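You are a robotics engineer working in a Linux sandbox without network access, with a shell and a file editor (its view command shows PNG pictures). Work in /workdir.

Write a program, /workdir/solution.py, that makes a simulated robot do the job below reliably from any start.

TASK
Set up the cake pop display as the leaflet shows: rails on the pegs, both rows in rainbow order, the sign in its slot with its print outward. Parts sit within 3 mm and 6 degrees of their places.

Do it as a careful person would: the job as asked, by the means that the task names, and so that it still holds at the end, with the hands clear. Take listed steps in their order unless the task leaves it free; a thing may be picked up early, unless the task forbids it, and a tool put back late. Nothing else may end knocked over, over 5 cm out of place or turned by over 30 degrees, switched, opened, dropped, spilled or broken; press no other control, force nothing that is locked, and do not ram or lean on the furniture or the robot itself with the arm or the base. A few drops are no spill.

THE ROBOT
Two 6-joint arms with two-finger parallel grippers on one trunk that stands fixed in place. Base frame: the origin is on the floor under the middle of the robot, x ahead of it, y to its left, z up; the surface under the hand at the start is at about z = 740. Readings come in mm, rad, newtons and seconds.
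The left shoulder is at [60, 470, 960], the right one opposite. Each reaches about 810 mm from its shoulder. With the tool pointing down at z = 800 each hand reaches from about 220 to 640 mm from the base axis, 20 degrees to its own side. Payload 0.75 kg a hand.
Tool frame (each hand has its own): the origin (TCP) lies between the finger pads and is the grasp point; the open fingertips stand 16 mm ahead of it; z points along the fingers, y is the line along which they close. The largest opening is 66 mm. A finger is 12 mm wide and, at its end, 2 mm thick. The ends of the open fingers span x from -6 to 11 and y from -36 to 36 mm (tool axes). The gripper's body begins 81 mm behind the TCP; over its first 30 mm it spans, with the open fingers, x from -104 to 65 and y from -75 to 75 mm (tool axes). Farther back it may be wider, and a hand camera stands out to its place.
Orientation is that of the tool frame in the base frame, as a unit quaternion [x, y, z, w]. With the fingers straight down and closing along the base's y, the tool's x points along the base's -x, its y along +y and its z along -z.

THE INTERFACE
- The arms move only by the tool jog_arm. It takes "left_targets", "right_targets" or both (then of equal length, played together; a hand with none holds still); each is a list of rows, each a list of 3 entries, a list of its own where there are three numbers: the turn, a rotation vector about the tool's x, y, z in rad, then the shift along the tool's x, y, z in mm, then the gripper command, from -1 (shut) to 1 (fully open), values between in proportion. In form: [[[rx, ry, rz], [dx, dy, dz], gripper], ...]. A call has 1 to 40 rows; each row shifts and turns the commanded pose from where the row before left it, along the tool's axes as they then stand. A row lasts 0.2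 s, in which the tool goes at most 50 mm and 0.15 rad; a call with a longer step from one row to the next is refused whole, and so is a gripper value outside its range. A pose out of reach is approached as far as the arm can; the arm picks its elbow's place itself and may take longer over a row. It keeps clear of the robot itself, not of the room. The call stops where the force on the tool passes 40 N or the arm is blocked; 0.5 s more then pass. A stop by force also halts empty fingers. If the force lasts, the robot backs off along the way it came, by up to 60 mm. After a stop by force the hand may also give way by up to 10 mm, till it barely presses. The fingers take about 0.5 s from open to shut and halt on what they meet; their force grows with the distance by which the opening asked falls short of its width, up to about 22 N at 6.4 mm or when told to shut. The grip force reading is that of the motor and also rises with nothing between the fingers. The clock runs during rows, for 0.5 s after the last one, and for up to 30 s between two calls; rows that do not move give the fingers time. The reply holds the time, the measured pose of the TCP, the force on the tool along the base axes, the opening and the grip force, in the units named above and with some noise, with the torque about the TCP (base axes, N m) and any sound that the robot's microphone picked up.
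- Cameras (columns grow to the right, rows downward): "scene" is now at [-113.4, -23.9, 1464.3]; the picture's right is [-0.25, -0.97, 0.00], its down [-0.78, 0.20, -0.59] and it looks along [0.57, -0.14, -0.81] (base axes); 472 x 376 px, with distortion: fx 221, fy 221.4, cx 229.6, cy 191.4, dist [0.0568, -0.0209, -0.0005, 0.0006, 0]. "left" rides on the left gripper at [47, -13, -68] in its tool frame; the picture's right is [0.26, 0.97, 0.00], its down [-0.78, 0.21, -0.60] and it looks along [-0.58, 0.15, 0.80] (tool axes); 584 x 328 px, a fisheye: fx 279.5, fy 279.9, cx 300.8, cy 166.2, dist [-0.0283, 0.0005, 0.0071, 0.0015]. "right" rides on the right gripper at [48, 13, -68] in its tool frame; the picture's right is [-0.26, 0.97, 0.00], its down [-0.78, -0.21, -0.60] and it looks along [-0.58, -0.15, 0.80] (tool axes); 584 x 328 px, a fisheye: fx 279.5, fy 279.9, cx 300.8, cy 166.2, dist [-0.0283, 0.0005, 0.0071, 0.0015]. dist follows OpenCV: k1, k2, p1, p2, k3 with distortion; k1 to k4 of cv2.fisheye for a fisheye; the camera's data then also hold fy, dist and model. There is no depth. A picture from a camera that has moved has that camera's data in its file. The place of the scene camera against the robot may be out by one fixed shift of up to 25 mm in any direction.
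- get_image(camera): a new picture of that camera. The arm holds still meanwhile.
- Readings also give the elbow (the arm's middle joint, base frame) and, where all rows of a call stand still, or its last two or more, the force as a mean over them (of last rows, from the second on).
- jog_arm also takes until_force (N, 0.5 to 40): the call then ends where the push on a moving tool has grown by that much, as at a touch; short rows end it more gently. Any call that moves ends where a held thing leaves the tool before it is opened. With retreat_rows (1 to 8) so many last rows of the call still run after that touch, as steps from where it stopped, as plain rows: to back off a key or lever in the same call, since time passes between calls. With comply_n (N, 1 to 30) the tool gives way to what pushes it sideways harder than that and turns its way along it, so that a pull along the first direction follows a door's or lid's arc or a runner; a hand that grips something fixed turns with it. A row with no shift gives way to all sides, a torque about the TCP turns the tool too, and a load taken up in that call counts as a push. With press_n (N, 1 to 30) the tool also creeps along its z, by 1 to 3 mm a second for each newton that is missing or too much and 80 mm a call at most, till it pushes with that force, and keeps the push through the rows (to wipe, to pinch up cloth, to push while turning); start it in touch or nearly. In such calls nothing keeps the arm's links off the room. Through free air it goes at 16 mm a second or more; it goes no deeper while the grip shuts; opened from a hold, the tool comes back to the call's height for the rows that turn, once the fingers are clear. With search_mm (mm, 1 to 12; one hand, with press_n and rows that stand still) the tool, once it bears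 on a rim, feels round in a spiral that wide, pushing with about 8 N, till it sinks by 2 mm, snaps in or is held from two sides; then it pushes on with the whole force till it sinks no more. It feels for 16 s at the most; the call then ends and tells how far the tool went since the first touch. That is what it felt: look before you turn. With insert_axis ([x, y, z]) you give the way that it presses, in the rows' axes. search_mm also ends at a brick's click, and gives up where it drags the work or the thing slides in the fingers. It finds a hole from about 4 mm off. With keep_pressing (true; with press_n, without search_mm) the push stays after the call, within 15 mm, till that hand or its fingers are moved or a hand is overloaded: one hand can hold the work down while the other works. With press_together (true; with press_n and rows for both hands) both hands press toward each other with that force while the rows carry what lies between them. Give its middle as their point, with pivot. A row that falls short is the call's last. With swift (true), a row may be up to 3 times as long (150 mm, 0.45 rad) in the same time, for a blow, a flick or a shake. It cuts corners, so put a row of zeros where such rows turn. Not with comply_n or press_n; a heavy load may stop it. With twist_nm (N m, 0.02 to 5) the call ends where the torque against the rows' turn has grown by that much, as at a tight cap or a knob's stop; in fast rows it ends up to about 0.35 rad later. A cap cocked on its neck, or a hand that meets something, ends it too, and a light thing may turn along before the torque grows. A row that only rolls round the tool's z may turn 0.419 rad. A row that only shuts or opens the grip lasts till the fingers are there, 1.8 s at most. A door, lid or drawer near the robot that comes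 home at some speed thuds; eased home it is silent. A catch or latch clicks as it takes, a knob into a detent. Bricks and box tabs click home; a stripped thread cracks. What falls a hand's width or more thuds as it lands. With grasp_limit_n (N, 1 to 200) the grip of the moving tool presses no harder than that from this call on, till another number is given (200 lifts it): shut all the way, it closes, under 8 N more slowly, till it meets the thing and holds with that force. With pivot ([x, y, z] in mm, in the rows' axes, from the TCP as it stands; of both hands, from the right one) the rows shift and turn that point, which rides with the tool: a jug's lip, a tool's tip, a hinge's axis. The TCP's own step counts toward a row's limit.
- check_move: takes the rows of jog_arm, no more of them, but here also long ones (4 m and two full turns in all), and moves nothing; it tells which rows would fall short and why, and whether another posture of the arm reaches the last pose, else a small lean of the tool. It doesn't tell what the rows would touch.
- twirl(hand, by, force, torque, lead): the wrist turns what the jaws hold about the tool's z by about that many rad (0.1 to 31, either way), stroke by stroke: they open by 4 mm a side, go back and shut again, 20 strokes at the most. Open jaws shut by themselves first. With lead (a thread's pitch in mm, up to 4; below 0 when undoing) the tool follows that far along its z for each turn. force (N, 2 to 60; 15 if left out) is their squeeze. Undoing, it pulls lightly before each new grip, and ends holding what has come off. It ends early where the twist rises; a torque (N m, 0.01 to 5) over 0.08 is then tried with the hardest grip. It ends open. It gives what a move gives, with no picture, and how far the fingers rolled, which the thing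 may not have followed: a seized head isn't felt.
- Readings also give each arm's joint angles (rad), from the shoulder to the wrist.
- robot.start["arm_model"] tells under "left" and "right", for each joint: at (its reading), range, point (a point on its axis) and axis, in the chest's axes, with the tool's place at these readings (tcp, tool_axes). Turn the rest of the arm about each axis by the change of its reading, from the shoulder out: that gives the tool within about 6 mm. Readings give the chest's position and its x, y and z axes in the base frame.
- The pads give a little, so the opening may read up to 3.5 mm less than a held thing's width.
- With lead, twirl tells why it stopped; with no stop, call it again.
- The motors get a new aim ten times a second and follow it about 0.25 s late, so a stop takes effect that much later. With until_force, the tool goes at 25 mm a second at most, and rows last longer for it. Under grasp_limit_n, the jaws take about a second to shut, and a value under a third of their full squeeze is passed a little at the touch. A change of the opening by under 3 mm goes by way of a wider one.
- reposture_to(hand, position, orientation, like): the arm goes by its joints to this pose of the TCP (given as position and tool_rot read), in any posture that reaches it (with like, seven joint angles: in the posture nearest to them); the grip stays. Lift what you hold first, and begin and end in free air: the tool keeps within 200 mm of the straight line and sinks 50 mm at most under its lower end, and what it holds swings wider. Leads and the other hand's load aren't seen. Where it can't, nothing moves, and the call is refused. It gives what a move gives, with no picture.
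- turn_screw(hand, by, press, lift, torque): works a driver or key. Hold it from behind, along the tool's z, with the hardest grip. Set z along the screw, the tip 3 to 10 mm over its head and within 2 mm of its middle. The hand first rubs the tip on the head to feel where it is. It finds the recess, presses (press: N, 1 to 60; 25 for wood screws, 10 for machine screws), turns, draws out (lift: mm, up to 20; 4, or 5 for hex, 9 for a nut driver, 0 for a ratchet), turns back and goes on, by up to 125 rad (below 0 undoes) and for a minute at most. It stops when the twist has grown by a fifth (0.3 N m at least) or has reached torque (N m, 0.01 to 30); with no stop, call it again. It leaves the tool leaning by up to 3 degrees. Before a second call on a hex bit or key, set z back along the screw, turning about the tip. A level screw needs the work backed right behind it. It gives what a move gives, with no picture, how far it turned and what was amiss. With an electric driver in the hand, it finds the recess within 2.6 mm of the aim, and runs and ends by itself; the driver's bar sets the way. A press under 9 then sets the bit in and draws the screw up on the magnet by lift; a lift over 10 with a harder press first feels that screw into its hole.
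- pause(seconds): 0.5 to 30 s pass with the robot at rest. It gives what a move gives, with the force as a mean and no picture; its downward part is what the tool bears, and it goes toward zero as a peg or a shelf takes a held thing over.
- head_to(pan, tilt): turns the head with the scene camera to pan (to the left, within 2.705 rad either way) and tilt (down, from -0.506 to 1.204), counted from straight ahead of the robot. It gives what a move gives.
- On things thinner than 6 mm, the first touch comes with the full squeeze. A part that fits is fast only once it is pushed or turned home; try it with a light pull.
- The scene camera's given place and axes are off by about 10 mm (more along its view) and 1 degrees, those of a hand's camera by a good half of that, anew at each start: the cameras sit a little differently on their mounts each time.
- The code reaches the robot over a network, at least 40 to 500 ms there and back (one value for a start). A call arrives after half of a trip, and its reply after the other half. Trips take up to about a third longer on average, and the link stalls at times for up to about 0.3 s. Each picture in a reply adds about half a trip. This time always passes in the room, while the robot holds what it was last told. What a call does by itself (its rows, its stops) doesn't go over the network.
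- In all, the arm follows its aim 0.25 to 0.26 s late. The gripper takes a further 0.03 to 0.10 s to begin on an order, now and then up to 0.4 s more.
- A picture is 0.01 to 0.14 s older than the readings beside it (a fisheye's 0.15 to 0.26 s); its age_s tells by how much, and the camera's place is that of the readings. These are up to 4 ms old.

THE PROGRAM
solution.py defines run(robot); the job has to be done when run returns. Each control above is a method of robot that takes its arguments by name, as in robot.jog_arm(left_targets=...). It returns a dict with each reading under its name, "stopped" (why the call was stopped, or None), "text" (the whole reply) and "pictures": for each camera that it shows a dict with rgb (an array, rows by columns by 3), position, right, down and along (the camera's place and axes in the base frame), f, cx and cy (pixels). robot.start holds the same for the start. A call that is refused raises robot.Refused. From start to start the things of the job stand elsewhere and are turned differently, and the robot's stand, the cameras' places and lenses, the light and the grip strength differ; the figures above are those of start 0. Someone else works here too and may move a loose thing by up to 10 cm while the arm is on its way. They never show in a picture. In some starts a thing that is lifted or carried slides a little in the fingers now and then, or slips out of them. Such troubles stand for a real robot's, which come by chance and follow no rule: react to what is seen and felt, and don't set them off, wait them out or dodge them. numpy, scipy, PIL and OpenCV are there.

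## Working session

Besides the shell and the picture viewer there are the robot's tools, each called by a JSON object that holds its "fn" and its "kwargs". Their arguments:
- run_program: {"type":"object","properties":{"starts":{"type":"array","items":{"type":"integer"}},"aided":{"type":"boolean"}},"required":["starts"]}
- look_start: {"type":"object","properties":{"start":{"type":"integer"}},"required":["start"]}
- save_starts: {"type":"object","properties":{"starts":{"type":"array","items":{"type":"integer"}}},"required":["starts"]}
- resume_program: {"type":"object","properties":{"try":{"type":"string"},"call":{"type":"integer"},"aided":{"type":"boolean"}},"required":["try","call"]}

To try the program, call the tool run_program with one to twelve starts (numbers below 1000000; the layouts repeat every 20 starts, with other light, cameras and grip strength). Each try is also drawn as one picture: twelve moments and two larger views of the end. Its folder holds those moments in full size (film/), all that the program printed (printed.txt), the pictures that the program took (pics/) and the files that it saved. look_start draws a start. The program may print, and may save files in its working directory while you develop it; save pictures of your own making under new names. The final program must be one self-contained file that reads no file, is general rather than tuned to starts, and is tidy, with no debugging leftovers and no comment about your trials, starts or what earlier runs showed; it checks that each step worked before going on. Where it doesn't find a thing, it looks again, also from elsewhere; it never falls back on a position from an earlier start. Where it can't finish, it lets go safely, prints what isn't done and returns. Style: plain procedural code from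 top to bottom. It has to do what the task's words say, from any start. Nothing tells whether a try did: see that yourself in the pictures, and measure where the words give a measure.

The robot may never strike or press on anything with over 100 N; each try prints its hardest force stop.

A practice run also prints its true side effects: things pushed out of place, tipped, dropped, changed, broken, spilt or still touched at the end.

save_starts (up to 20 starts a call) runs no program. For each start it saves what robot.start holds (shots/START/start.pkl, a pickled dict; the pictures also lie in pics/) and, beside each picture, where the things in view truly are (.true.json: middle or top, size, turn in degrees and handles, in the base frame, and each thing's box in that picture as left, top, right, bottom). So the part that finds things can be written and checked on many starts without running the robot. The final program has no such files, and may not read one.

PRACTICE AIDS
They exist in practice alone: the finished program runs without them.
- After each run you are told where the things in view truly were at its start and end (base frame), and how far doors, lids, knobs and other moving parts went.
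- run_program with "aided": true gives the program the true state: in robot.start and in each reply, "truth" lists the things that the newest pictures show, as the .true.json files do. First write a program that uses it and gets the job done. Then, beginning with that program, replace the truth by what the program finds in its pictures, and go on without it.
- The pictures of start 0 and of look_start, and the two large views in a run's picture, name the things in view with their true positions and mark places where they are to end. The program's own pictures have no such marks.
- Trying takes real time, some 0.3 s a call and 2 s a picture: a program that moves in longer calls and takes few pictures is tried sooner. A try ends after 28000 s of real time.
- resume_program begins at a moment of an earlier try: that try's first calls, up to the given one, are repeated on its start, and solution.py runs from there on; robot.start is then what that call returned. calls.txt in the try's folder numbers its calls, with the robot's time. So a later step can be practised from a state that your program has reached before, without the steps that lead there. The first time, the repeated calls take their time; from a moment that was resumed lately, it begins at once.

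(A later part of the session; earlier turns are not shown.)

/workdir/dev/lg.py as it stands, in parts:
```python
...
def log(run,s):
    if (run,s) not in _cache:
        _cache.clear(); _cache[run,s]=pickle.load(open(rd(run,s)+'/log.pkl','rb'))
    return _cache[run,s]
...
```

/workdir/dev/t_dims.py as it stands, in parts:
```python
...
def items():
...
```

```bash
cd /workdir; cat src/f_plan.py src/g_move.py
```

```text
# ---------------------------------------------------------------- planning

LOWEST = np.array([-2.5, -1.0, 0.3, -2.3, 0.2, -2.8])
HIGHEST = np.array([2.5, 1.39, 2.6, 2.3, 2.15, 2.8])
DOWN = spin(1, np.pi)
STAND_OFF = 42
EASY_GRIP = 3.3
PAD = (3, 0, 10)

# For each kind of part: the openings to take it and to let it go, the least gap round the hand, its width,
# the squeeze, the height from which its place is checked, how deep it sits, how far it goes in at first,
# its pose in its seat when it is let go, the points that must fit and its equivalent turns.
# The sign is let go early and leaning back, which keeps the gripper's body off the front row.
HANDLING = {
    "rail": {"take": (54, 44, 37, 33), "leave": 42, "gap": -8, "width": 28, "force": 200,
             "over": 55, "depth": 16, "bite": 7.5, "release": pose((0, 0, 1)),
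             "keys": [(0, PEG_Y, 0), (0, -PEG_Y, 0)], "turns": np.radians([0, 180])},
    "pop": {"take": (52, 42), "leave": 40, "gap": 0.5, "width": 28, "force": 8,
            "over": 80, "depth": 19.5, "bite": 7.5, "release": pose((0, 0, 1.5)),
            "keys": [(0, 0, 0)], "turns": np.radians(np.arange(0, 360, 10))},
    "sign": {"take": (34, 18), "leave": 12, "gap": -12, "width": 6, "force": 200,
             "over": 35, "depth": 12.5, "bite": 4, "release": pose((0, 0, 8.5), (0, -0.11, 0)),
             "keys": [(0, 55, 0), (0, -55, 0)], "turns": np.zeros(1)},
}


def other_hand(hand):
    return HANDS[hand == HANDS[0]]


def held_by(hand):
    return [name for name in THINGS if FRAMES[name]["parent"] == hand]


def grips_for(name):
    """Poses of the tool in a part's frame from which it can hold the part and see it."""
    if kind_of(name) == "pop":
        return np.array([pose((0, 0, BALL_HEIGHT)) @ DOWN @ spin(0, side) @ spin(1, -0.14) @ pose((-3, 0, -8.5))
                         for side in np.radians([12, -12, 22, -22, 31, -31, 39, -39, 46, -46])])
    if kind_of(name) == "rail":
        return np.array([pose((0, 0, z)) @ spin(2, np.pi / 2) @ DOWN @ spin(1, -lean) @ pose((-3, 0, -12))
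                         for z in (11, 19) for lean in np.radians(np.arange(5, 46, 5))])
    return np.array([pose((0, 0, 37.5)) @ spin(2, turn) @ DOWN @ spin(1, -lean) @ pose((-3, 0, -12))
                     for turn in (np.pi / 2, -np.pi / 2) for lean in np.radians([0, 4, 8, 13, 18])])


def hand_spheres(hand, opening):
    """Spheres (x, y, z, radius) in the tool's frame that stand for the gripper."""
    slices = [(14, 1, 2.5, (0, 6)), (6, 3, 3.5, (-2, 3, 7)), (-3, 5.5, 4.5, (-4, 2, 8)), (-13, 8, 6, (-6, 1, 8)),
              (-25, 11, 8, (-9, 0, 9)), (-40, 15, 11, (-14, 2, 17)), (-60, 16, 13, (-16, 2, 20))]
    spheres = [(x, side * (opening / 2 + y), z, r) for z, y, r, xs in slices for x in xs for side in (1, -1)]
    spheres += [(x, y, -89, 16) for x in (-14, 14) for y in range(-63, 64, 18)]
    spheres += [(x, y, -103, 24) for x in (-50, -82) for y in (-13, 13)]
    spheres += [(55, -13 if hand == "left" else 13, -79, 14), (40, 0, -108, 20), (0, 0, -145, 45), (0, 0, -200, 50)]
    return np.array(spheres, float)


def load_spheres(name):
    """The same for a part in the hand."""
    if kind_of(name) == "pop":
        spheres = [(0, 0, z, 4) for z in range(2, 75, 9)] + [(0, 0, BALL_HEIGHT, BALL_RADIUS)]
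    elif kind_of(name) == "rail":
        spheres = [(0, y, 12.5, 16) for y in range(-144, 145, 16)]
    else:
        spheres = [(0, y, z, 7) for y in range(-50, 51, 10) for z in (5, 37)]
    spheres = np.array(spheres, float)
    return np.c_[carry(FRAMES[name]["local"], spheres[:, :3]), spheres[:, 3]]


def clearances(hand, tools, spheres, ignored):
    """For each tool pose, the gap between the spheres and each solid of the room."""
    points = np.einsum("nij,mj->nmi", tools[:, :3, :3], spheres[:, :3]) + tools[:, None, :3, 3]
    over_board = carry(inv(where("board")), points)
    gaps = [215 + 0.27 * over_board[..., 2] - over_board[..., 0], over_board[..., 2]]  # the leaflet, the table
    for name in THINGS[1:] + [other_hand(hand), other_hand(hand) + " arm"]:
        if name in ignored:
            continue
        P, shape = carry(inv(where(name)), points), FRAMES[name]["shape"]
        for corners, _ in shape.get("boxes", ()):
            beyond = np.maximum(corners.min(0) - P, P - corners.max(0))
            gaps.append(np.linalg.norm(np.maximum(beyond, 0), axis=2) + np.minimum(beyond.max(2), 0))
        for a, b, r, _ in shape.get("rods", ()):
            axis = np.subtract(b, a)
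            along = np.clip((P - a) @ axis / (axis @ axis + 1e-9), 0, 1)
            gaps.append(np.linalg.norm(P - a - along[..., None] * axis, axis=2) - r)
    return (np.array(gaps) - spheres[:, 3]).min(2).T


def strain(hand, q):
    """A cost for nearing the joints' limits; infinite beyond them."""
    q = q - ARMS[hand]["errors"][0]
    margin = np.minimum(q - LOWEST, HIGHEST - q) / (0.3, 0.15, 0.45, 0.5, 0.25, 0.5)
    cost = 3 * np.square(np.maximum(1 - margin, 0)).sum(-1) + 0.03 * np.square(q[..., 5])
    return np.where(margin.min(-1) < 0, np.inf, cost)


def crowding(gap):
    return 3 * np.square(np.maximum(1 - gap / 14, 0))


def blocked_view(hand, name, tools, point):
    """For each tool pose, a cost for other pops standing between the hand's camera and a point."""
    eyes = (tools @ FRAMES[hand + " lens"]["local"])[:, None, :3, 3]
    balls = [carry(where(other), (0, 0, BALL_HEIGHT)) for other in THINGS if kind_of(other) == "pop" and other != name]
    return crowding(np.linalg.norm(np.cross(balls - point, unit(eyes - point)), axis=2).min(1) - BALL_RADIUS) / 2


def grip_costs(hand, name, at, grips, opening):
    """The cost of holding a part at a pose, by grip and by equivalent turn."""
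    handling = HANDLING[kind_of(name)]
    tools = at @ spin(2, handling["turns"]) @ grips[:, None]
    ways = np.array([tools, tools @ pose((0, 0, -STAND_OFF)), shifted(tools, (0, 0, handling["depth"] + 15))])
    costs = strain(hand, joints_for(hand, ways)).max(0)
    able = np.isfinite(costs)
    if not able.any():
        return costs
    tools, spheres = tools[able], hand_spheres(hand, opening)
    ignored = [name, other_hand(hand), other_hand(hand) + " arm"]
    gaps = np.minimum(*(clearances(hand, tools @ pose((0, 0, z)), spheres, ignored) for z in (0, -18)))
    costs[able] += np.where(gaps.min(1) < handling["gap"], np.inf, crowding(gaps).sum(1))
    fingertips = spheres[spheres[:, 2] > 10]
    costs[able] += 2 * np.maximum(2 - clearances(hand, tools, fingertips, ignored).min(1), 0)
    if kind_of(name) == "pop":
        costs[able] += blocked_view(hand, name, shifted(tools, (0, 0, 14)), carry(at, (0, 0, 18)))
    return costs


def plan_grip(name, goal, worst):
    """The hand, its pose on the part and its opening that suit both the part's place and its goal, or None."""
    handling, grips = HANDLING[kind_of(name)], grips_for(name)
    awkward = 2 * grips[:, 2, 2] + 0.2 * grips[:, 2] @ np.r_[PAD, 1] + 12 * abs(grips[:, 1, 2]) * (name == "sign")
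    best = (worst + awkward.min(), None)
    for hand in HANDS:
        leaving = grip_costs(hand, name, goal @ handling["release"], grips, handling["leave"]).min(1) + awkward
        for opening in handling["take"]:
            costs = grip_costs(hand, name, where(name), grips, opening) + leaving[:, None]
            costs += 32 / (opening - handling["width"])
            grip, turn = np.unravel_index(costs.argmin(), costs.shape)
            if costs.min() < best[0]:
                best = (costs.min(), (hand, spin(2, handling["turns"][turn]) @ grips[grip], opening))
                STATE["plan"] = (hand, grip, turn, opening, round(costs.min() - awkward.min(), 1))  #DEV
    return best[1]


def shift_joints(hand, q, point, shift):
    """Joint angles that shift a point of the tool (in its frame) while the wrist stays as it is."""
    q, goal = q.copy(), carry(links(hand, q)[5], point) + shift
    for _ in range(4):
        at = carry(links(hand, q)[5], point)
        q[:3] += np.linalg.solve(joint_effects(hand, q, at)[1][:3].T, goal - at)
        q[2] = max(q[2], LOWEST[2] - 0.1)
    return q


def let_down(hand, q, point, height):
    """Joint angles that take a point of the tool to a height by the shoulder alone."""
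    q = q.copy()
    for _ in range(2):
        at = carry(links(hand, q)[5], point)
        q[1] += (height - at[2]) / joint_effects(hand, q, at)[1][1, 2]
    return q


def plan_travel(hand, goal):
    """A clear way to some joint angles: up, across and down, no higher than it has to be."""
    start, held = true_joints(hand), held_by(hand)
    spheres = np.vstack([hand_spheres(hand, max(ARMS[hand]["opening"], ARMS[hand]["gap"]))]
                        + [load_spheres(name) for name in held])
    point = FRAMES[held[0]]["local"][:3, 3] if held else np.zeros(3)
    rises = (0, 35, 70, 110, 150, 200, 260)
    ups, downs = ([shift_joints(hand, q, point, (0, 0, rise)) for rise in rises] for q in (start, goal))
    best = (-np.inf, None)
    for i, j in sorted(itertools.product(range(len(rises)), repeat=2), key=lambda ij: sum(ij) + 0.1 * max(ij)):
        path = np.array(ups[:i + 1] + downs[j::-1])
        fine = np.vstack([np.linspace(a, b, int(abs(b - a).max() / 0.06) + 3) for a, b in zip(path, path[1:])])
        tools = links(hand, fine)[5]
        gaps = clearances(hand, tools, spheres, held)
        needed = [gaps[end] - 3 + 0.15 * np.linalg.norm(tools[:, :3, 3] - tools[end, :3, 3], axis=1, keepdims=True)
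                  for end in (0, -1)]
        spare = (gaps - np.minimum(np.minimum(*needed), 20)).min()
        if spare > best[0] + 1 or spare >= 0:
            best = (spare, path[1:])
            STATE["travel"] = (rises[i], rises[j], round(spare))  #DEV
        if spare >= 0:
            break
    if best[0] < -14:
        raise RuntimeError(f"no clear way for the {hand} hand")
    return best[1]


def plan_set_down(name):
    """The tool's pose that lays a held part on a clear spot of the board."""
    hand, turns = FRAMES[name]["parent"], HANDLING[kind_of(name)]["turns"]
    spots = np.array([pose(spot + (0, 0, 1), (0, 0, turn)) for spot in grid(120, 160, 20) for turn in turns])
    tools = where("board") @ spots @ inv(FRAMES[name]["local"])
    costs = strain(hand, joints_for(hand, tools))
    tools, costs = tools[np.argsort(costs)[:400]], np.sort(costs)[:400]
    gaps = clearances(hand, tools, np.vstack([hand_spheres(hand, 54), load_spheres(name)]), [name])
    return tools[(costs + crowding(gaps[:, 2:] / 3).sum(1)).argmin()]


def plan_lookout(hand, goal):
    """Joint angles from which a free hand's camera watches the other hand set a part down."""
    side = 1 if hand == "left" else -1
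    target = carry(goal, (0, 0, 10))
    tools = []
    for distance, bearing, slope in itertools.product((230, 260, 300, 350), (0.2, 0.4, 0.6), (0.75, 0.62)):
        facing = pose(target) @ spin(2, -side * bearing) @ spin(1, slope)
        tools.append(facing @ pose((-distance, 0, 0)) @ spin(1, np.pi / 2 + 0.3) @ pose((-47, 0, 68)))
    tools = np.array(tools)
    q = joints_for(hand, tools)
    able = np.isfinite(strain(hand, q)) & (clearances(hand, tools, hand_spheres(hand, 66), []).min(1) > 30)
    return q[able.argmax()] if able.any() else None


# ---------------------------------------------------------------- moving

SAG = np.array([0, 0.014, 0, 0, 0.001, 0])
STILL = np.array([0.0007, 0.0015, 0.002, 0.002, 0.002, 0.002])


def send(robot, hand, aims, **options):
    """Sends joint aims, one a row."""
    arm = ARMS[hand]
    for first in range(0, len(aims), 40):
        part = np.vstack([arm["aim"], aims[first:first + 40]])
        tools = links(hand, part)[5]
        rows = [[turn_of(step).tolist(), step[:3, 3].tolist(), arm["opening"] / 33 - 1]
                for step in inv(tools[:-1]) @ tools[1:]]
        reply = robot.jog_arm(**{hand + "_targets": rows}, **options)
        arm["aim"] = part[-1]
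        take_readings(reply)
        if reply["stopped"]:
            arm["aim"] = arm["q"] + lead_for(hand, arm["q"], np.zeros(6))
            raise RuntimeError(f"the {hand} arm stopped: {reply['stopped']}")


def paced(hand, aims, pace):
    """Cuts a line of joint aims into rows that start and end gently."""
    tools = links(hand, aims)[5]
    steps = inv(tools[:-1]) @ tools[1:]
    sizes = np.maximum(np.linalg.norm(steps[:, :3, 3], axis=1) / 47,
                       Rotation.from_matrix(steps[:, :3, :3]).magnitude() / 0.14)
    along = np.r_[0, np.cumsum(sizes + 1e-9)]
    for count in itertools.count(1):
        k = np.arange(count)
        rows = np.minimum(np.minimum(0.45 * (k + 1), 0.08 * 2.2 ** np.minimum(k[::-1], 5)), pace)
        if rows.sum() >= along[-1]:
            break
    marks = np.cumsum(rows) * along[-1] / rows.sum()
    return np.column_stack([np.interp(marks, along, column) for column in aims.T])


def lead_for(hand, q, way):
    """How far the aim has to lead joints that go this way. The shoulder's load grows with the reach."""
    lead = way * ARMS[hand]["friction"] - SAG
    lead[1] += (0.01 * way[1] - 0.026) * (reach_to(hand, links(hand, q)[5]) / 600 - 1)
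    return lead


def drive(robot, hand, path, pace=1.0, in_air=True):
    """Follows true joint angles. What is missed in free air corrects the next aims."""
    arm = ARMS[hand]
    path = np.vstack([arm["q"], path - arm["errors"].sum(0)])
    aims = [arm["aim"]]
    for a, b in zip(path, path[1:]):
        way = np.sign(b - a) * (abs(b - a) > STILL)
        aims += list(np.linspace(a + lead_for(hand, a, way), b + lead_for(hand, b, way), 16))
    send(robot, hand, paced(hand, np.array(aims), pace))
    note("drive", hand, path[0], path[-1], arm["q"], arm["aim"], way, in_air, SAG, arm["friction"])  #DEV
    if in_air:
        miss = np.clip(arm["q"] - path[-1], -0.03, 0.03)
        arm["aim"] = arm["aim"] + 0.35 * miss
        arm["friction"] = np.clip(arm["friction"] - 0.06 * way * miss, 0.6 * FRICTION, 2 * FRICTION)


def glide(robot, hand, goal, pace=0.4, in_air=True):
    """A short straight move of the tool."""
    start = where(hand)
    step = inv(start) @ goal
    path = joints_for(hand, np.array([start @ pose(part * step[:3, 3], part * turn_of(step)) for part in (0.5, 1)]))
    if path[:, 2].min() - ARMS[hand]["errors"][0, 2] < 0.15:
        raise RuntimeError(f"out of the {hand} hand's reach")
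    drive(robot, hand, path, pace, in_air)


def nudge(robot, hand, point, shift, in_air=True):
    """A fine shift of a point on the tool. The wrist, whose joints stick and jump, is left alone."""
    drive(robot, hand, shift_joints(hand, true_joints(hand), point, shift), 0.4, in_air)


def travel(robot, hand, goal):
    if abs(goal - true_joints(hand)).max() > 0.06:
        drive(robot, hand, plan_travel(hand, goal))


def set_opening(robot, hand, opening, **options):
    ARMS[hand]["opening"] = opening
    send(robot, hand, np.array([ARMS[hand]["aim"]] * 2), **options)


def park(robot, hand):
    """Takes a hand to its side of the board, from where its camera sees the whole job."""
    side = 1 if hand == "left" else -1
    if not held_by(hand):
        ARMS[hand]["opening"] = 66
    goal = np.array([-0.85 * side, -0.35, 1.9, 0, 1.25, 0]) + ARMS[hand]["errors"].sum(0)
    if THINGS:
        travel(robot, hand, goal)
    else:
        drive(robot, hand, goal)


def take_lookout(robot, hand, goal, opening):
    """Points a free hand's camera at a place, if there is room for that."""
    lookout = plan_lookout(hand, goal)
    if lookout is not None and not held_by(hand):
        ARMS[hand]["opening"] = opening
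        travel(robot, hand, lookout)
```

```bash
cd /workdir; cat src/h_job.py
```

```text
# ---------------------------------------------------------------- looking

CREEP = (0.0002, 0.0002, 0.0007, 0.12, 0.12, 0.02)
SWAY = (0.006, 0.006, 0, 0, 0, 0.02)
SEEN = 0.45


def unsettle(name, turn, shift):
    """Allows for a part having moved: in the fingers about the grip, else on what it stands on."""
    frame = FRAMES[name]
    if frame["parent"] in HANDS:
        tool = inv(frame["local"])
        about_grip = np.zeros((6, 6))
        about_grip[:3, :3] = about_grip[3:, 3:] = tool[:3, :3]
        about_grip[3:, :3] = np.cross(carry(tool, (3, 0, 8)), tool[:3, :3].T).T
        about_grip *= (0.35 * turn, turn, 0.35 * turn, shift, shift / 2, shift)
        STATE["cov"][frame["terms"], frame["terms"]] += about_grip @ about_grip.T
    elif kind_of(name) == "pop":
        loosen(name, (turn / 2, turn / 2, 0, 0, 0, shift / 2))
    else:
        loosen(name, (0, 0, turn / 2, shift, shift, 0))


def look(robot, camera, *wanted, least=SEEN):
    """Corrects the model with a new picture, in which the wanted things have to be found."""
    pic = picture(robot, camera)
    held = held_by("left") + held_by("right")
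    for name in THINGS:
        if name in held:
            unsettle(name, 0.008, 0.3)
        else:
            loosen(name, SWAY if kind_of(name) == "pop" else CREEP)
    held_pops = [name for name in held if kind_of(name) == "pop"]
    names = [name for name in THINGS if name not in held_pops]
    memory = remember()
    snapshot(camera, wanted)  #DEV
    shares = align(pic, names, held_pops)
    missing = [name for name in wanted if shares.get(name, 1) < least]
    if missing:
        note("missing", camera, {name: round(shares[name], 2) for name in missing})  #DEV
        restore(memory)
        doubtful = [name for name in names if set(lineage(name)) & set(missing)]
        align(pic, [name for name in names if name not in doubtful], held_pops + doubtful)
        for name in missing:
            unsettle(name, 0.08, 6)
        align(pic, doubtful, held_pops)
        shares = align(pic, names, held_pops)
        missing = [name for name in wanted if shares.get(name, 1) < least + 0.1 * (name in missing)]
    note("look", camera, {name: round(shares.get(name, 1), 2) for name in wanted}, shares)  #DEV
    if missing:
        restore(memory)
        raise RuntimeError(f"{', '.join(missing)} not seen where expected")
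    for name in set(held_pops) & set(held_by(camera)):
        find_ball(pic, name)
    return dict(pic, shares=shares)


def align_all(pics):
    return [align(pic, THINGS) for pic in pics]


def first_survey(robot):
    """With both arms out of the way, finds all parts; the head turns elsewhere till it shows them."""
    for hand in HANDS:
        park(robot, hand)
    for pan, tilt in ((-0.05, 0.92), (0.15, 0.8), (-0.25, 1.0), (0.0, 1.1)):
        robot.head_to(pan=pan, tilt=tilt)
        memory = remember()
        pics = [picture(robot, camera) for camera in CAMERAS]
        snapshot("right", ())  #DEV
        if find_everything(pics[0]):
            align_all(pics[1:])
            if sort_pops(pics):
                align_all(pics[1:])
                return
        restore(memory)
        THINGS.clear()
    raise RuntimeError("the parts were not found")


def lose(name):
    """Takes a part out of the model; only its last place is kept."""
    set_frame(name, "board", inv(where("board")) @ where(name))
    THINGS.remove(name)
    LOST.append(name)


def regain(robot, name):
    """Searches for a lost part from where the hands are, then from nearer to its last place."""
    for nearer in (False, True):
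        for hand in HANDS * nearer:
            take_lookout(robot, hand, pose((*where(name)[:2, 3], BOARD_HEIGHT + 40)), 66)
        pics = [look(robot, camera) for camera in CAMERAS]
        if find_lost_pop(pics, name) if kind_of(name) == "pop" else find_lost_bar(pics, name):
            LOST.remove(name)
            THINGS.append(name)
            align_all(pics)
            break
    note("regain", name, name in THINGS, FRAMES[name]["parent"], where(name)[:3, 3].round())  #DEV
    for hand in HANDS:
        park(robot, hand)


def survey(robot):
    """With both arms out of the way, checks every part and finds again whatever has been moved or has fallen."""
    for hand in HANDS:
        park(robot, hand)
    pic = picture(robot, "scene")
    snapshot("scene", ())  #DEV
    on_board = [name for name in LOOSE if name in THINGS and FRAMES[name]["parent"] == "board"]
    memory = remember()
    shares = align(pic, THINGS)
    moved = [name for name in on_board if shares[name] < SEEN]
    note("survey", moved, {name: round(shares[name], 2) for name in on_board})  #DEV
    restore(memory)
    for name in moved:
        find(pic, name, 128, 128, 0.6, [other for other in on_board if other not in moved])
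    views = [align(pic, THINGS)]
    parts = [name for name in THINGS if kind_of(name) in HANDLING and FRAMES[name]["parent"] not in HANDS]
    for name in parts:
        unsettle(name, 0.04 * (kind_of(name) == "pop"), 0.5)
    views += [look(robot, hand)["shares"] for hand in HANDS]
    note("views", {name: [round(shares[name], 2) for shares in views] for name in parts})  #DEV
    for name in parts:
        if np.mean([shares[name] for shares in views]) < 0.42:
            lose(name)
    note("lost", LOST)  #DEV
    for name in list(LOST):
        regain(robot, name)


# ---------------------------------------------------------------- taking and placing

HOVER = 5


def close_in(robot, hand, name, grip, within):
    """Takes the open fingers to a pose on a part and corrects them till a picture shows them there."""
    glide(robot, hand, where(name) @ grip)
    seen = False
    for attempt in range(14):
        miss = carry(where(name) @ grip, PAD) - carry(where(hand), PAD)
        note("grip miss", miss.round(1))  #DEV
        if not seen and miss @ where(hand)[:3, 2] > 7:
            raise RuntimeError(f"the fingers have met something on their way to {name}")
        if np.linalg.norm(miss @ where(hand)[:3, :3] / within) > 1 + 0.1 * attempt:
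            nudge(robot, hand, PAD, miss)
            seen = False
        elif seen:
            return
        else:
            look(robot, hand, name, least=0.3)
            seen = True
    raise RuntimeError(f"the fingers don't get round {name}")


def comes_loose(robot, name, holder, seat):
    """Eases a held pop upright and half out of its hole. If a rail comes along, both are let down again."""
    hand, middle = FRAMES[name]["parent"], carry(where(holder) @ seat, (0, 0, 10))
    lean = np.cross(unit(carry(where(name), (0, 0, BALL_HEIGHT)) - middle), (0, 0, 1))
    upright = pose(middle, lean) @ pose(-middle) @ where(hand)
    for lift in (2, 11):
        glide(robot, hand, shifted(upright, (0, 0, lift)), in_air=False)
        note("ease", (where(hand)[:3, 3] - upright[:3, 3]).round(1), (1000 * turn_of(where(hand) @ inv(upright))).round(), (1000 * lean).round())  #DEV
    if kind_of(holder) != "rail":
        return True
    memory, height = remember(), FRAMES[holder]["local"][2, 3]
    loosen(holder, (0.03, 0.03, 0, 1, 1, 4))
    look(robot, hand)
    rise = FRAMES[holder]["local"][2, 3] - height
    note("rise", round(rise, 1))  #DEV
    restore(memory)
    if rise > 3.5:
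        glide(robot, hand, upright, in_air=False)
    return rise <= 3.5


def pick(robot, name, hand, grip, opening):
    handling = HANDLING[kind_of(name)]
    park(robot, other_hand(hand))
    ARMS[hand]["opening"] = opening
    travel(robot, hand, joints_for(hand, where(name) @ grip @ pose((0, 0, -STAND_OFF))))
    if kind_of(name) == "pop":
        loosen(name, IN_HOLE)
    look(robot, hand, name)
    if opening - handling["width"] < 20:
        close_in(robot, hand, name, grip @ pose((0, 0, -26)), (4, (opening - handling["width"]) / 7, 4))
    else:
        glide(robot, hand, where(name) @ grip @ pose((0, 0, -26)))
    close_in(robot, hand, name, grip, (2, 2, 2))
    before = inv(where(hand)) @ where(name)
    set_opening(robot, hand, 0, grasp_limit_n=handling["force"])
    note("gap", ARMS[hand]["gap"])  #DEV
    if not holds(hand, name):
        set_opening(robot, hand, opening)
        raise RuntimeError(f"{name} is not in the fingers")
    holder, seat = FRAMES[name]["taken from"] = FRAMES[name]["parent"], FRAMES[name]["local"]
    set_frame(name, hand, shifted(before, (0, -carry(before @ grip, PAD)[1], 0)))
    unsettle(name, 0.04, 1.5)
    clear = where(hand)[2, 3] + handling["depth"] + 15
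    if kind_of(name) == "pop" and not comes_loose(robot, name, holder, seat):
        set_opening(robot, hand, opening)
        set_frame(name, holder, seat, IN_HOLE)
        raise RuntimeError(f"{name} jams in its hole")
    glide(robot, hand, shifted(where(hand), (0, 0, clear - where(hand)[2, 3])), in_air=False)
    check_grip(name)


def holds(hand, name):
    return -4.5 < ARMS[hand]["gap"] - HANDLING[kind_of(name)]["width"] < 4


def check_grip(name):
    """Makes sure that a part is still in the hand."""
    if not holds(FRAMES[name]["parent"], name):
        lose(name)
        raise RuntimeError(f"{name} has left the fingers")


def withdraw(robot, hand):
    nudge(robot, hand, PAD, -STAND_OFF * where(hand)[:3, 2])


def misses(name, goal, at=None):
    """How far the points of a part that must fit are from their goals."""
    keys = HANDLING[kind_of(name)]["keys"]
    return carry(goal, keys) - carry(where(name) if at is None else at, keys)


def base_of(name):
    """What stands on the board and bears a thing."""
    return list(lineage(name))[-2]


def watch(robot, name, holder, cameras):
    """Looks at a held part over its seat. Gives whether the end that has to go in could be made out."""
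    check_grip(name)
    pic = look(robot, cameras[0], name, base_of(holder))
    for camera in cameras[1:]:
        look(robot, camera)
    level = where(holder)[2, 3] + WOOD_TOP
    return kind_of(name) != "pop" or find_tip(pic, name, level, 4.5) or find_tip(pic, name, level, 24)


def seek_tip(robot, name, holder, cameras):
    """Watches a held part, and moves a pop across the rail till its stick's end shows against the wood."""
    for across in (0, -13, 26):
        if across:
            note("seek", across)  #DEV
            nudge(robot, FRAMES[name]["parent"], FRAMES[name]["local"][:3, 3], (across, 0, 3))
        if watch(robot, name, holder, cameras):
            return
    raise RuntimeError(f"the stick of {name} can't be made out")


def line_up(robot, name, holder, mouth, cameras):
    """Brings a held part to rest where the shoulder alone will let it down into the mouth of its seat."""
    frame, hand = FRAMES[name], FRAMES[name]["parent"]
    seen = watch(robot, name, holder, cameras)
    for attempt in range(30):
        goal, foot, slack = where(holder) @ mouth, frame["local"][:3, 3], 1 + 0.04 * attempt
        q = let_down(hand, true_joints(hand), foot, goal[2, 3])
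        landing, height = links(hand, q)[5] @ frame["local"], where(name)[2, 3] - goal[2, 3]
        miss = misses(name, goal, landing)
        skew, lean = miss - miss.mean(0), np.linalg.norm(goal[:3, 2] - landing[:3, 2])
        note("line", attempt, np.r_[miss.mean(0)[:2], height].round(1), skew[0].round(1), round(lean, 3))  #DEV
        if lean > 0.03 * slack or (abs(skew) > np.array((0.6, 0.6, 1.2)) * slack).any():
            q = joints_for(hand, goal @ inv(frame["local"]))
        elif np.linalg.norm(miss.mean(0)) > 0.65 * slack or abs(height - HOVER) > 2.5:
            q = shift_joints(hand, q, foot, miss.mean(0))
        elif seen:
            return
        else:
            seek_tip(robot, name, holder, cameras)
            seen = True
            continue
        if q[2] - ARMS[hand]["errors"][0, 2] < 0.15:
            break
        drive(robot, hand, let_down(hand, q, foot, goal[2, 3] + HOVER), 0.4)
        seen = False
    raise RuntimeError(f"{name} could not be lined up")


def slides_home(robot, name, holder, mouth, cameras):
    """Opens the fingers just enough to guide the sign. Gives whether it slid down its slot; if not, grips again."""
    hand = FRAMES[name]["parent"]
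    set_opening(robot, hand, HANDLING[name]["leave"])
    loosen(name, (0.02, 0.06, 0, 0.5, 0.5, 5))
    look(robot, cameras[0], name)
    note("slid", misses(name, where(holder) @ mouth).round(1))  #DEV
    if misses(name, where(holder) @ mouth)[:, 2].mean() > 4:
        return True
    set_opening(robot, hand, 0)
    loosen(name, (0.02, 0.06, 0.02, 1, 0.5, 1))
    return False


def goes_home(robot, name, holder, release, cameras):
    """Takes a part on to the bottom of its seat and lets go if it got there. Gives whether it did."""
    hand = FRAMES[name]["parent"]
    grasped = carry(inv(FRAMES[name]["local"]), PAD)
    nudge(robot, hand, PAD, carry(where(holder) @ release, grasped) - carry(where(name), grasped), in_air=False)
    unsettle(name, 0.02, 1)
    watch(robot, name, holder, cameras[:1])
    note("down", misses(name, where(holder) @ release).round(1))  #DEV
    if misses(name, where(holder) @ release)[:, 2].min() < 9 - HANDLING[kind_of(name)]["depth"]:
        return False
    set_opening(robot, hand, HANDLING[kind_of(name)]["leave"])
    return True


def goes_in(robot, name, holder, mouth, release, cameras):
    """Lets a lined-up part down a little, and all the way if it entered. If it didn't, it is lifted again."""
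    hand, handling = FRAMES[name]["parent"], HANDLING[kind_of(name)]
    foot, level = FRAMES[name]["local"][:3, 3], (where(holder) @ mouth)[2, 3]
    for bite in handling["bite"] + np.array([0, 3, 6]):
        drive(robot, hand, let_down(hand, true_joints(hand), foot, level - bite), 0.3, in_air=False)
        if where(name)[2, 3] < level - handling["bite"] + 2.8:
            break
    unsettle(name, 0.02, 1)
    seen = watch(robot, name, holder, cameras)
    miss = misses(name, where(holder) @ mouth)
    depth, aside = miss[:, 2].min(), abs(miss[:, :2]).max()
    note("bite", miss.round(1), seen)  #DEV
    if name == "sign":
        if depth > -3 and aside < 3.5 and slides_home(robot, name, holder, mouth, cameras):
            return True
    elif seen and depth > 3.2 and aside < 2.5 and goes_home(robot, name, holder, release, cameras):
        return True
    drive(robot, hand, let_down(hand, true_joints(hand), foot, level + HOVER + 2), 0.4, in_air=False)
    unsettle(name, 0.02, 1)
    return False


def carry_over(robot, name, holder, mouth):
    """Takes a held part over its seat, which is checked from higher up. Gives the cameras that watch it."""
    frame, hand = FRAMES[name], FRAMES[name]["parent"]
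    near, cameras = shifted(mouth, (0, 0, 13)), [hand]
    q = joints_for(hand, where(holder) @ near @ inv(frame["local"]))
    travel(robot, hand, shift_joints(hand, q, frame["local"][:3, 3], (0, 0, HANDLING[kind_of(name)]["over"])))
    check_grip(name)
    unsettle(name, 0.04, 1.5)
    if kind_of(name) != "pop":
        cameras.insert(0, other_hand(hand))
        take_lookout(robot, cameras[0], where(holder) @ mouth, 16)
        check_grip(name)
    look(robot, cameras[0], name, base_of(holder))
    travel(robot, hand, joints_for(hand, where(holder) @ near @ inv(frame["local"])))
    unsettle(name, 0.02, 1)
    return cameras


def turn_costs(name, goal):
    """The cost of setting a held part down at a pose, for each of its equivalent turns."""
    frame, handling = FRAMES[name], HANDLING[kind_of(name)]
    grips = inv(frame["local"])[None]
    return grip_costs(frame["parent"], name, goal @ handling["release"], grips, handling["leave"])[0]


def place(robot, name, holder, seat):
    frame, handling = FRAMES[name], HANDLING[kind_of(name)]
    hand, release = frame["parent"], seat @ handling["release"]
    mouth = shifted(release, (0, 0, handling["depth"] - handling["release"][2, 3]))
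    turn = handling["turns"][turn_costs(name, where(holder) @ seat).argmin()]
    set_frame(name, hand, frame["local"] @ spin(2, -turn))
    cameras = carry_over(robot, name, holder, mouth)
    for _ in range(7):
        line_up(robot, name, holder, mouth, cameras)
        if goes_in(robot, name, holder, mouth, release, cameras):
            break
    else:
        raise RuntimeError(f"{name} does not go in")
    set_frame(name, holder, seat, IN_HOLE if kind_of(name) == "pop" else IN_SLOT)
    loosen(name, (0.02 * (name == "sign"), 0, 0, 0, 0, 3 * (kind_of(name) != "pop")))
    withdraw(robot, hand)
    look(robot, cameras[0], name)
    note("seated", misses(name, where(holder) @ seat).round(1), turn_of(frame["local"]).round(3))  #DEV


def set_down(robot, name):
    """Lays a held part on the board. How it comes to lie is left to the next survey."""
    hand, tool = FRAMES[name]["parent"], plan_set_down(name)
    travel(robot, hand, joints_for(hand, shifted(tool, (0, 0, 20))))
    glide(robot, hand, tool, in_air=False)
    set_opening(robot, hand, HANDLING[kind_of(name)]["take"][0])
    lose(name)
    withdraw(robot, hand)


# ---------------------------------------------------------------- the job


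def in_place(name, holder, seat):
    """A part that is in the fingers, on something else or lost is not in place."""
    miss = np.linalg.norm(misses(name, where(holder) @ seat), axis=1).max()
    return FRAMES[name]["parent"] == holder and miss < (9 if kind_of(name) == "pop" else 3)


def rail_of(row):
    return next((name for name in ("rail 1", "rail 2") if in_place(name, "stand", pose(RAIL_SEATS[row]))), None)


def nearest_hand(name):
    return min(HANDS, key=lambda hand: reach_to(hand, where(name)))


def in_block(name):
    return kind_of(FRAMES[name]["parent"]) == "block"


def open_moves():
    """The moves that are left of the first unfinished step, the most urgent first: part, holder and seat."""
    for row in ("front", "back"):
        if not rail_of(row):
            spare = [name for name in THINGS if kind_of(name) == "rail" and name not in map(rail_of, RAIL_SEATS)]
            spare.sort(key=lambda name: (FRAMES[name]["parent"] == "board", where(name)[0, 3]))
            return [(name, "stand", pose(RAIL_SEATS[row])) for name in spare if "rail" not in map(kind_of, LOST)]
    spare = [name for name in THINGS + LOST if kind_of(name) == "pop"]
    for row in ("back", "front"):
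        rail, moves = rail_of(row), []
        for colour, seat in zip(RAINBOW, hole_seats(rail)):
            goal = where(rail) @ seat
            *_, name = min((not in_place(pop, rail, seat), pop in LOST, in_block(pop),
                            reach_to(nearest_hand(pop), goal), pop) for pop in spare if colour in pop)
            spare.remove(name)
            if name in THINGS and not in_place(name, rail, seat):
                hand = nearest_hand(name)
                rank = (in_block(name), hand != STATE.get("busy"), -reach_to(hand, goal))
                moves.append((rank, (name, rail, seat)))
        if moves:
            return [move for _, move in sorted(moves, key=lambda ranked: ranked[0])]
    move = ("sign", "stand", pose(SIGN_SEAT))
    return [] if "sign" in LOST or in_place(*move) else [move]


def free_holes():
    """The rails' empty holes, first those that both hands reach best."""
    holes = empty_holes([rail for rail in map(rail_of, RAIL_SEATS) if rail])
    return sorted(holes, key=lambda hole: max(reach_to(hand, where(hole[0]) @ hole[1]) for hand in HANDS))


def next_move(robot):
    """Takes a part to its seat, or a pop that no one hand gets there to a hole half way."""
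    moves = open_moves()
    for name in held_by("left") + held_by("right"):
        goals = [goal for part, *goal in moves if part == name]
        if kind_of(name) == "pop":
            holder, seat = FRAMES[name]["taken from"]
            goals += free_holes() + [(holder, pose(seat[:3, 3]))]
        for holder, seat in goals:
            if np.isfinite(turn_costs(name, where(holder) @ seat).min()):
                place(robot, name, holder, seat)
                return
        set_down(robot, name)
        raise RuntimeError(f"the place of {name} is out of reach with this grip")
    for name, *goal in moves:
        options = [(goal, np.inf)]
        if in_block(name):
            options = [(goal, EASY_GRIP)] + [(hole, np.inf) for hole in free_holes()]
        for (holder, seat), worst in options:
            plan = plan_grip(name, where(holder) @ seat, worst)
            if plan:
                STATE["busy"] = plan[0]
                note("bring", name, holder, seat[:3, 3], STATE["plan"])  #DEV
                pick(robot, name, *plan)
                return
    raise RuntimeError(f"no hand can bring {moves[0][0]} to its place")


def back_off(robot):
    """Draws the hands, and what they hold, straight out of whatever they are in."""
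    for hand in HANDS:
        for name in held_by(hand):
            if holds(hand, name):
                nudge(robot, hand, FRAMES[name]["local"][:3, 3], (0, 0, 12), in_air=False)
                glide(robot, hand, shifted(where(hand), (0, 0, 20)), in_air=False)
            else:
                lose(name)
        if not held_by(hand) and where(hand)[2, 3] < BOARD_HEIGHT + 190:
            withdraw(robot, hand)


def let_go(robot):
    """Puts back or lays down what the hands still hold, and takes them out of the way."""
    for hand, put_back in itertools.product(HANDS, (True, False)):
        try:
            for name in held_by(hand):
                check_grip(name)
                holder, seat = FRAMES[name]["taken from"]
                if put_back and kind_of(name) == "pop":
                    place(robot, name, holder, pose(seat[:3, 3]))
                else:
                    set_down(robot, name)
            park(robot, hand)
        except (RuntimeError, robot.Refused) as trouble:
            print("While letting go:", trouble)


def left_undone():
    undone = []
    for row in ("back", "front"):
        rail = rail_of(row)
        if rail:
            undone += [f"the {colour} pop of the {row} row" for colour, seat in zip(RAINBOW, hole_seats(rail))
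                       if not any(colour in name and in_place(name, rail, seat) for name in THINGS)]
        else:
            undone.append(f"the {row} rail with its row")
    return undone + ["the sign"] * (not in_place("sign", "stand", pose(SIGN_SEAT)))


def run(robot):
    new_model(robot.start)
    for _ in range(12):
        try:
            if THINGS:
                back_off(robot)
                survey(robot)
            else:
                first_survey(robot)
            while open_moves():
                next_move(robot)
            survey(robot)
            if not open_moves():
                break
        except (RuntimeError, robot.Refused) as trouble:
            print("Looking again:", trouble)
            note("trouble", str(trouble))  #DEV
    let_go(robot)
    undone = left_undone() if THINGS else ["the whole display"]
    print("Not done: " + ", ".join(undone) + "." if undone else "The display is set up.")
```

```bash
cd /workdir/dev; cat lg.py; cat ed.py; cat devlog.py; ls /workdir/runs | tail -40
```

```text
exec(open('/workdir/dev/v.py').read())
def note(*a): pass
def snapshot(*a): pass
def rd(run,s): return glob.glob(f'/workdir/runs/{run:03d}_*start{s}')[0]
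_cache={}
def log(run,s):
    if (run,s) not in _cache:
        _cache.clear(); _cache[run,s]=pickle.load(open(rd(run,s)+'/log.pkl','rb'))
    return _cache[run,s]
def getpic(run,s,n):
    e=[e for e in log(run,s) if e[0]==n and e[2]=='call'][0]
    c,p=list(e[5]['pictures'].items())[0]
    k=len([x for x in log(run,s) if x[0]<=n and x[2]=='call' and c in x[5]['pictures']])
    f=sorted(glob.glob(f'{rd(run,s)}/pics/*_{c}.png'),key=lambda f:int(os.path.basename(f).split('_')[0]))[k]
    return dict(p,camera=c,rgb=np.ascontiguousarray(cv2.imread(f)[...,::-1]))
def setstate(e):
    for store in (FRAMES, THINGS, ARMS, STATE): store.clear()
    e=copy.deepcopy(e)
    FRAMES.update(e[5]);THINGS.extend(e[6]);ARMS.update(e[7]);STATE.update(e[8]);STATE['cov']=STATE['cov'].astype(float)
    for n in THINGS: FRAMES[n]['shape']=pop_shape(n.split()[1]) if kind_of(n)=='pop' else SHAPES[kind_of(n)]
    return e[3],e[4]
def state(run,s,n): return setstate([e for e in log(run,s) if e[0]==n and e[2]=='state'][0])
def looks(run,s): return [e[0] for e in log(run,s) if e[2]=='state' and e[3]]
def show(run,s,kinds=None,lo=0,hi=9999,skip=('state','call','start','drive')):
    for e in log(run,s):
        if lo<=e[0]<=hi and (e[2] in kinds if kinds else e[2] not in skip):
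            print(e[0],e[1],*[str(x).replace('np.float64','').replace('np.int64','').replace('\n','') for x in (e[2:5] if e[2]=='look' else e[2:])])
class Still:
    def __init__(s,p): s.p=p
    def get_image(s,camera): return {'pictures':{camera:s.p}}
def relook(run,s,n,sc=1.2):
    c,w=state(run,s,n);p=getpic(run,s,n)
    try: sh=look(Still(p),c,*w)
    except RuntimeError as e: print(n,e)
    return overlay(p,sc)
def view(items,cols=2,sc=1.2):
    mont([relook(*i,sc) for i in items],cols,'/workdir/tmp/m.png',1,[str(i) for i in items])
def brief(run,s,lo=0,hi=9999):
    out=''
    f=lambda a:','.join('%.1f'%x for x in np.ravel(a))
    for e in log(run,s):
        if not lo<=e[0]<=hi: continue
        k=e[2]
        if k=='bring': out+=f'\n#{e[0]} t{e[1]:.0f} {e[3]}->{e[4]} {e[5][1]:.0f} {e[6][0]} g{e[6][1]}/{e[6][3]}:'
        elif k=='look' and e[4]: out+=' '+'/'.join('%d'%(100*v) for v in e[4].values())
        elif k=='grip miss': out+=f' G({f(e[3])})'
        elif k=='gap': out+=f' gap{e[3]}'
        elif k=='line': out+=f' L({f(e[4])}'+(f'|{f(e[5])}' if abs(e[5]).max() else '')+f'|{e[6]*1000:.0f})'
        elif k in('bite','down','seated','lean','free'): out+=f' #{e[0]}{k}({f(e[3])})'
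        elif k not in ('state','call','start','drive','look'): out+=f' [#{e[0]} {k} '+' '.join(str(x).replace('np.float64','') for x in e[3:])+']'
    print(s,out)
def short(run,s,lo=0,hi=9999):
    out='';n={'G':0,'L':0}
    f=lambda a:','.join('%.1f'%x for x in np.ravel(a))
    for e in log(run,s):
        if not lo<=e[0]<=hi: continue
        k=e[2]
        if k=='bring': out+=f'\n#{e[0]} t{e[1]:.0f} {e[3]} {e[6][0][0]}{e[6][1]}:'
        elif k=='look' and e[4]: out+=' %d'%(100*min(e[4].values()))
        elif k=='drive': out+='.'
        elif k=='gap': out+=f' gap{e[3]}'
        elif k in('bite','seated','slid','seek','free'): out+=f' #{e[0]}{k[:3]}({f(e[3])})'
        elif k=='missing': out+=f' M#{e[0]}'
        elif k=='trouble': out+=f' [#{e[0]} {e[3]}]'
        elif k=='lost': out+=f' lost{e[3]}'
        elif k=='survey': out+=f' S{e[3]}'
    print(s,out)
def truths(run,s):
    for e in log(run,s):
        if e[2]=='call' and e[3]=='get_image' or e[2]=='call' and 'truth' in e[5]:
            t=e[5].get('truth') or []
            yield e[0],(t['things'] if isinstance(t,dict) else t)
def crop(run,s,n,name=None,sc=2.4,half=(80,70),z=40,both=False):
    c,w=state(run,s,n);name=name or (w[0] if w else held_by(c)[0]);p=getpic(run,s,n)
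    try: sh=look(Still(p),c,*w)
    except RuntimeError as e: print(n,e)
    uv=project(p,carry(inv(where(c+' lens'))@where(name),(0,0,z)))
    f=lambda im:np.ascontiguousarray(cv2.getRectSubPix(im,(int(2*half[0]*sc),int(2*half[1]*sc)),tuple(map(float,uv*sc)))[::-1,::-1])
    a=f(overlay(p,sc,flip=False))
    return np.hstack([a,f(cv2.resize(p['rgb'],None,fx=sc,fy=sc,interpolation=cv2.INTER_CUBIC))]) if both else a
def crops(items,cols=4,**k):
    mont([crop(*i,**k) for i in items],cols,'/workdir/tmp/m.png',1,[str(i) for i in items])
def calls(run,s,lo,hi):
    for e in log(run,s):
        if e[2]=='call' and e[3]=='jog_arm' and lo<=e[0]<=hi:
            h='left' if 'left_targets' in e[4] else 'right'
            print(e[0],e[1],h,e[4][h+'_targets'],*[e[5][h+k] for k in ('_position','_finger_gap','_force')],np.array(e[5][h+'_joint angles'])[JOINTS])
def surveys(run,s): return [e[0] for e in log(run,s) if e[2]=='survey']
def survey_pics(run,s,n):
    state(run,s,n)
    pics=[prepared(getpic(run,s,n+k),c) for k,c in enumerate(CAMERAS)]
    align_all(pics)
    for name in FRAMES:
        if kind_of(name) in HANDLING and name not in THINGS: FRAMES[name]['shape']=pop_shape(name.split()[1]) if kind_of(name)=='pop' else SHAPES[kind_of(name)]
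    return pics
def br(*a):
    import io,contextlib,re
    f=io.StringIO()
    with contextlib.redirect_stdout(f): brief(*a)
    print(re.sub(r"\{.*?\}","",f.getvalue()).replace('\n [',' ['))
def sub(f,a,b):
    f='/workdir/'+f; s=open(f).read(); assert s.count(a)==1,(s.count(a),a); open(f,'w').write(s.replace(a,b))
def func(f,name,new):
    f='/workdir/'+f; s=open(f).read(); a=s.index('def '+name+'('); b=s.find('\n\n\n',a)
    open(f,'w').write(s[:a]+new.strip('\n')+(s[b:] if b>0 else '\n'))


# ---- development wrapper
import pickle as _pickle, copy as _copy, time as _time, traceback as _tb
_LOG = []
_C = {"n": 0, "t": 0.0}
def note(*a):
    _LOG.append((_C["n"], _C["t"]) + _copy.deepcopy(a))
def snapshot(camera, wanted):
    note("state", camera, wanted, {k: dict(v) for k, v in FRAMES.items()}, list(THINGS), {k: dict(v) for k, v in ARMS.items()},
         {k: (v.astype(np.float32) if k == "cov" else v) for k, v in STATE.items() if k not in ("shown",)})
class _Robot:
    def __init__(self, robot):
        self._r = robot; self.start = robot.start; self.Refused = robot.Refused
    def __getattr__(self, name):
        def call(**kw):
            if _C["t"] > _C.get("limit", 1000): raise KeyboardInterrupt("time limit")
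            r = getattr(self._r, name)(**kw)
            _C["n"] += 1; _C["t"] = r.get("t", _C["t"])
            slim = {k: v for k, v in r.items() if k not in ("pictures", "text")}
            if r.get("stopped"): slim["text"] = r["text"]
            slim["pictures"] = {c: {k: v for k, v in p.items() if k != "rgb"} for c, p in r.get("pictures", {}).items()}
            note("call", name, {k: (len(v) if k.endswith("targets") else v) for k, v in kw.items()}, slim, _time.process_time(), _time.time())
            return r
        return call
_run = run
def run(robot):
    note("start", {k: v for k, v in robot.start.items()})
    try:
        (globals().get("dev_run") or _run)(_Robot(robot))
    except BaseException:
        print(_tb.format_exc()[-700:])
    finally:
        snapshot(None, ())
        _pickle.dump(_LOG, open("log.pkl", "wb"))
        print("t", _C["t"], "calls", _C["n"], "cpu", round(_time.process_time()))
013_start2
013_start3
013_start4
013_start5
013_start6
013_start7
013_start8
013_start9
014_start60
014_start61
014_start62
014_start63
014_start64
014_start65
014_start66
014_start67
014_start68
014_start69
014_start70
014_start71
015_start72
015_start73
015_start74
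015_start75
015_start76
015_start77
015_start78
015_start79
015_start81
015_start82
015_start83
015_start86
016_start0
016_start1
016_start2
016_start3
016_start4
016_start5
016_start6
016_start7
```

```bash
cd /workdir/dev; cat > sc.py <<'E'
exec(open('lg.py').read())
import re
for d in sorted(glob.glob('/workdir/runs/01[1-5]_*')):
    m=re.match(r'.*/(\d+)_.*start(\d+)',d); r,s=int(m[1]),int(m[2])
    try: L=log(r,s)
    except Exception as e: continue
    for i,e in enumerate(L):
        if e[2]=='missing':
            nx=[x for x in L[i:i+4] if x[2]=='look'][0]
            print(r,s,e[0],e[3],{k:float(v) for k,v in e[4].items()},'->',{k:float(v) for k,v in nx[4].items()})
E
python sc.py
```

```text
11 21 229 left {'pop purple 2': 0.13, 'stand': 0.9} -> {'pop purple 2': 0.85, 'stand': 0.92}
11 26 27 left {'rail 2': 0.42, 'stand': 0.62} -> {'rail 2': 0.11, 'stand': 0.57}
11 26 47 left {'rail 2': 0.42, 'stand': 0.63} -> {'rail 2': 0.09, 'stand': 0.52}
11 26 65 left {'rail 2': 0.44, 'stand': 0.61} -> {'rail 2': 0.06, 'stand': 0.57}
11 26 108 left {'rail 2': 0.41, 'stand': 0.65} -> {'rail 2': 0.11, 'stand': 0.61}
11 26 161 left {'rail 1': 0.45, 'stand': 0.61} -> {'rail 1': 0.5, 'stand': 0.61}
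11 26 171 left {'rail 1': 0.3, 'stand': 0.62} -> {'rail 1': 0.5, 'stand': 0.61}
11 28 365 left {'sign': 0.42, 'stand': 0.76} -> {'sign': 0.54, 'stand': 0.76}
11 29 235 left {'pop purple 2': 0.07} -> {'pop purple 2': 0.09}
11 29 241 right {'pop purple 2': 0.08} -> {'pop purple 2': 0.09}
11 29 247 right {'pop purple 2': 0.07} -> {'pop purple 2': 0.1}
11 29 253 right {'pop purple 2': 0.12} -> {'pop purple 2': 0.12}
11 29 259 right {'pop purple 2': 0.16} -> {'pop purple 2': 0.27}
11 29 265 right {'pop purple 2': 0.24} -> {'pop purple 2': 0.27}
11 29 271 right {'pop purple 2': 0.14} -> {'pop purple 2': 0.27}
11 33 16 left {'rail 2': 0.41, 'stand': 0.69} -> {'rail 2': 0.59, 'stand': 0.69}
11 34 220 left {'pop purple 1': 0.45, 'stand': 0.86} -> {'pop purple 1': 0.76, 'stand': 0.86}
11 38 419 left {'sign': 0.27} -> {'sign': 0.62}
12 42 8 right {'rail 2': 0.01} -> {'rail 2': 0.06}
12 42 614 left {'sign': 0.23} -> {'sign': 0.81}
12 44 39 right {'rail 1': 0.01} -> {'rail 1': 0.04}
12 45 633 left {'sign': 0.32} -> {'sign': 0.81}
12 57 36 right {'rail 1': 0.02} -> {'rail 1': 0.06}
14 62 39 right {'rail 1': 0.03} -> {'rail 1': 0.06}
14 63 8 right {'rail 2': 0.01} -> {'rail 2': 0.05}
14 70 8 right {'rail 2': 0.01} -> {'rail 2': 0.09}
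15 72 43 right {'rail 1': 0.02} -> {'rail 1': 0.04}
15 74 8 right {'rail 2': 0.01} -> {'rail 2': 0.07}
15 76 534 left {'sign': 0.18} -> {'sign': 0.73}
15 77 472 left {'sign': 0.26} -> {'sign': 0.81}
15 79 39 right {'rail 1': 0.42} -> {'rail 1': 0.52}
```

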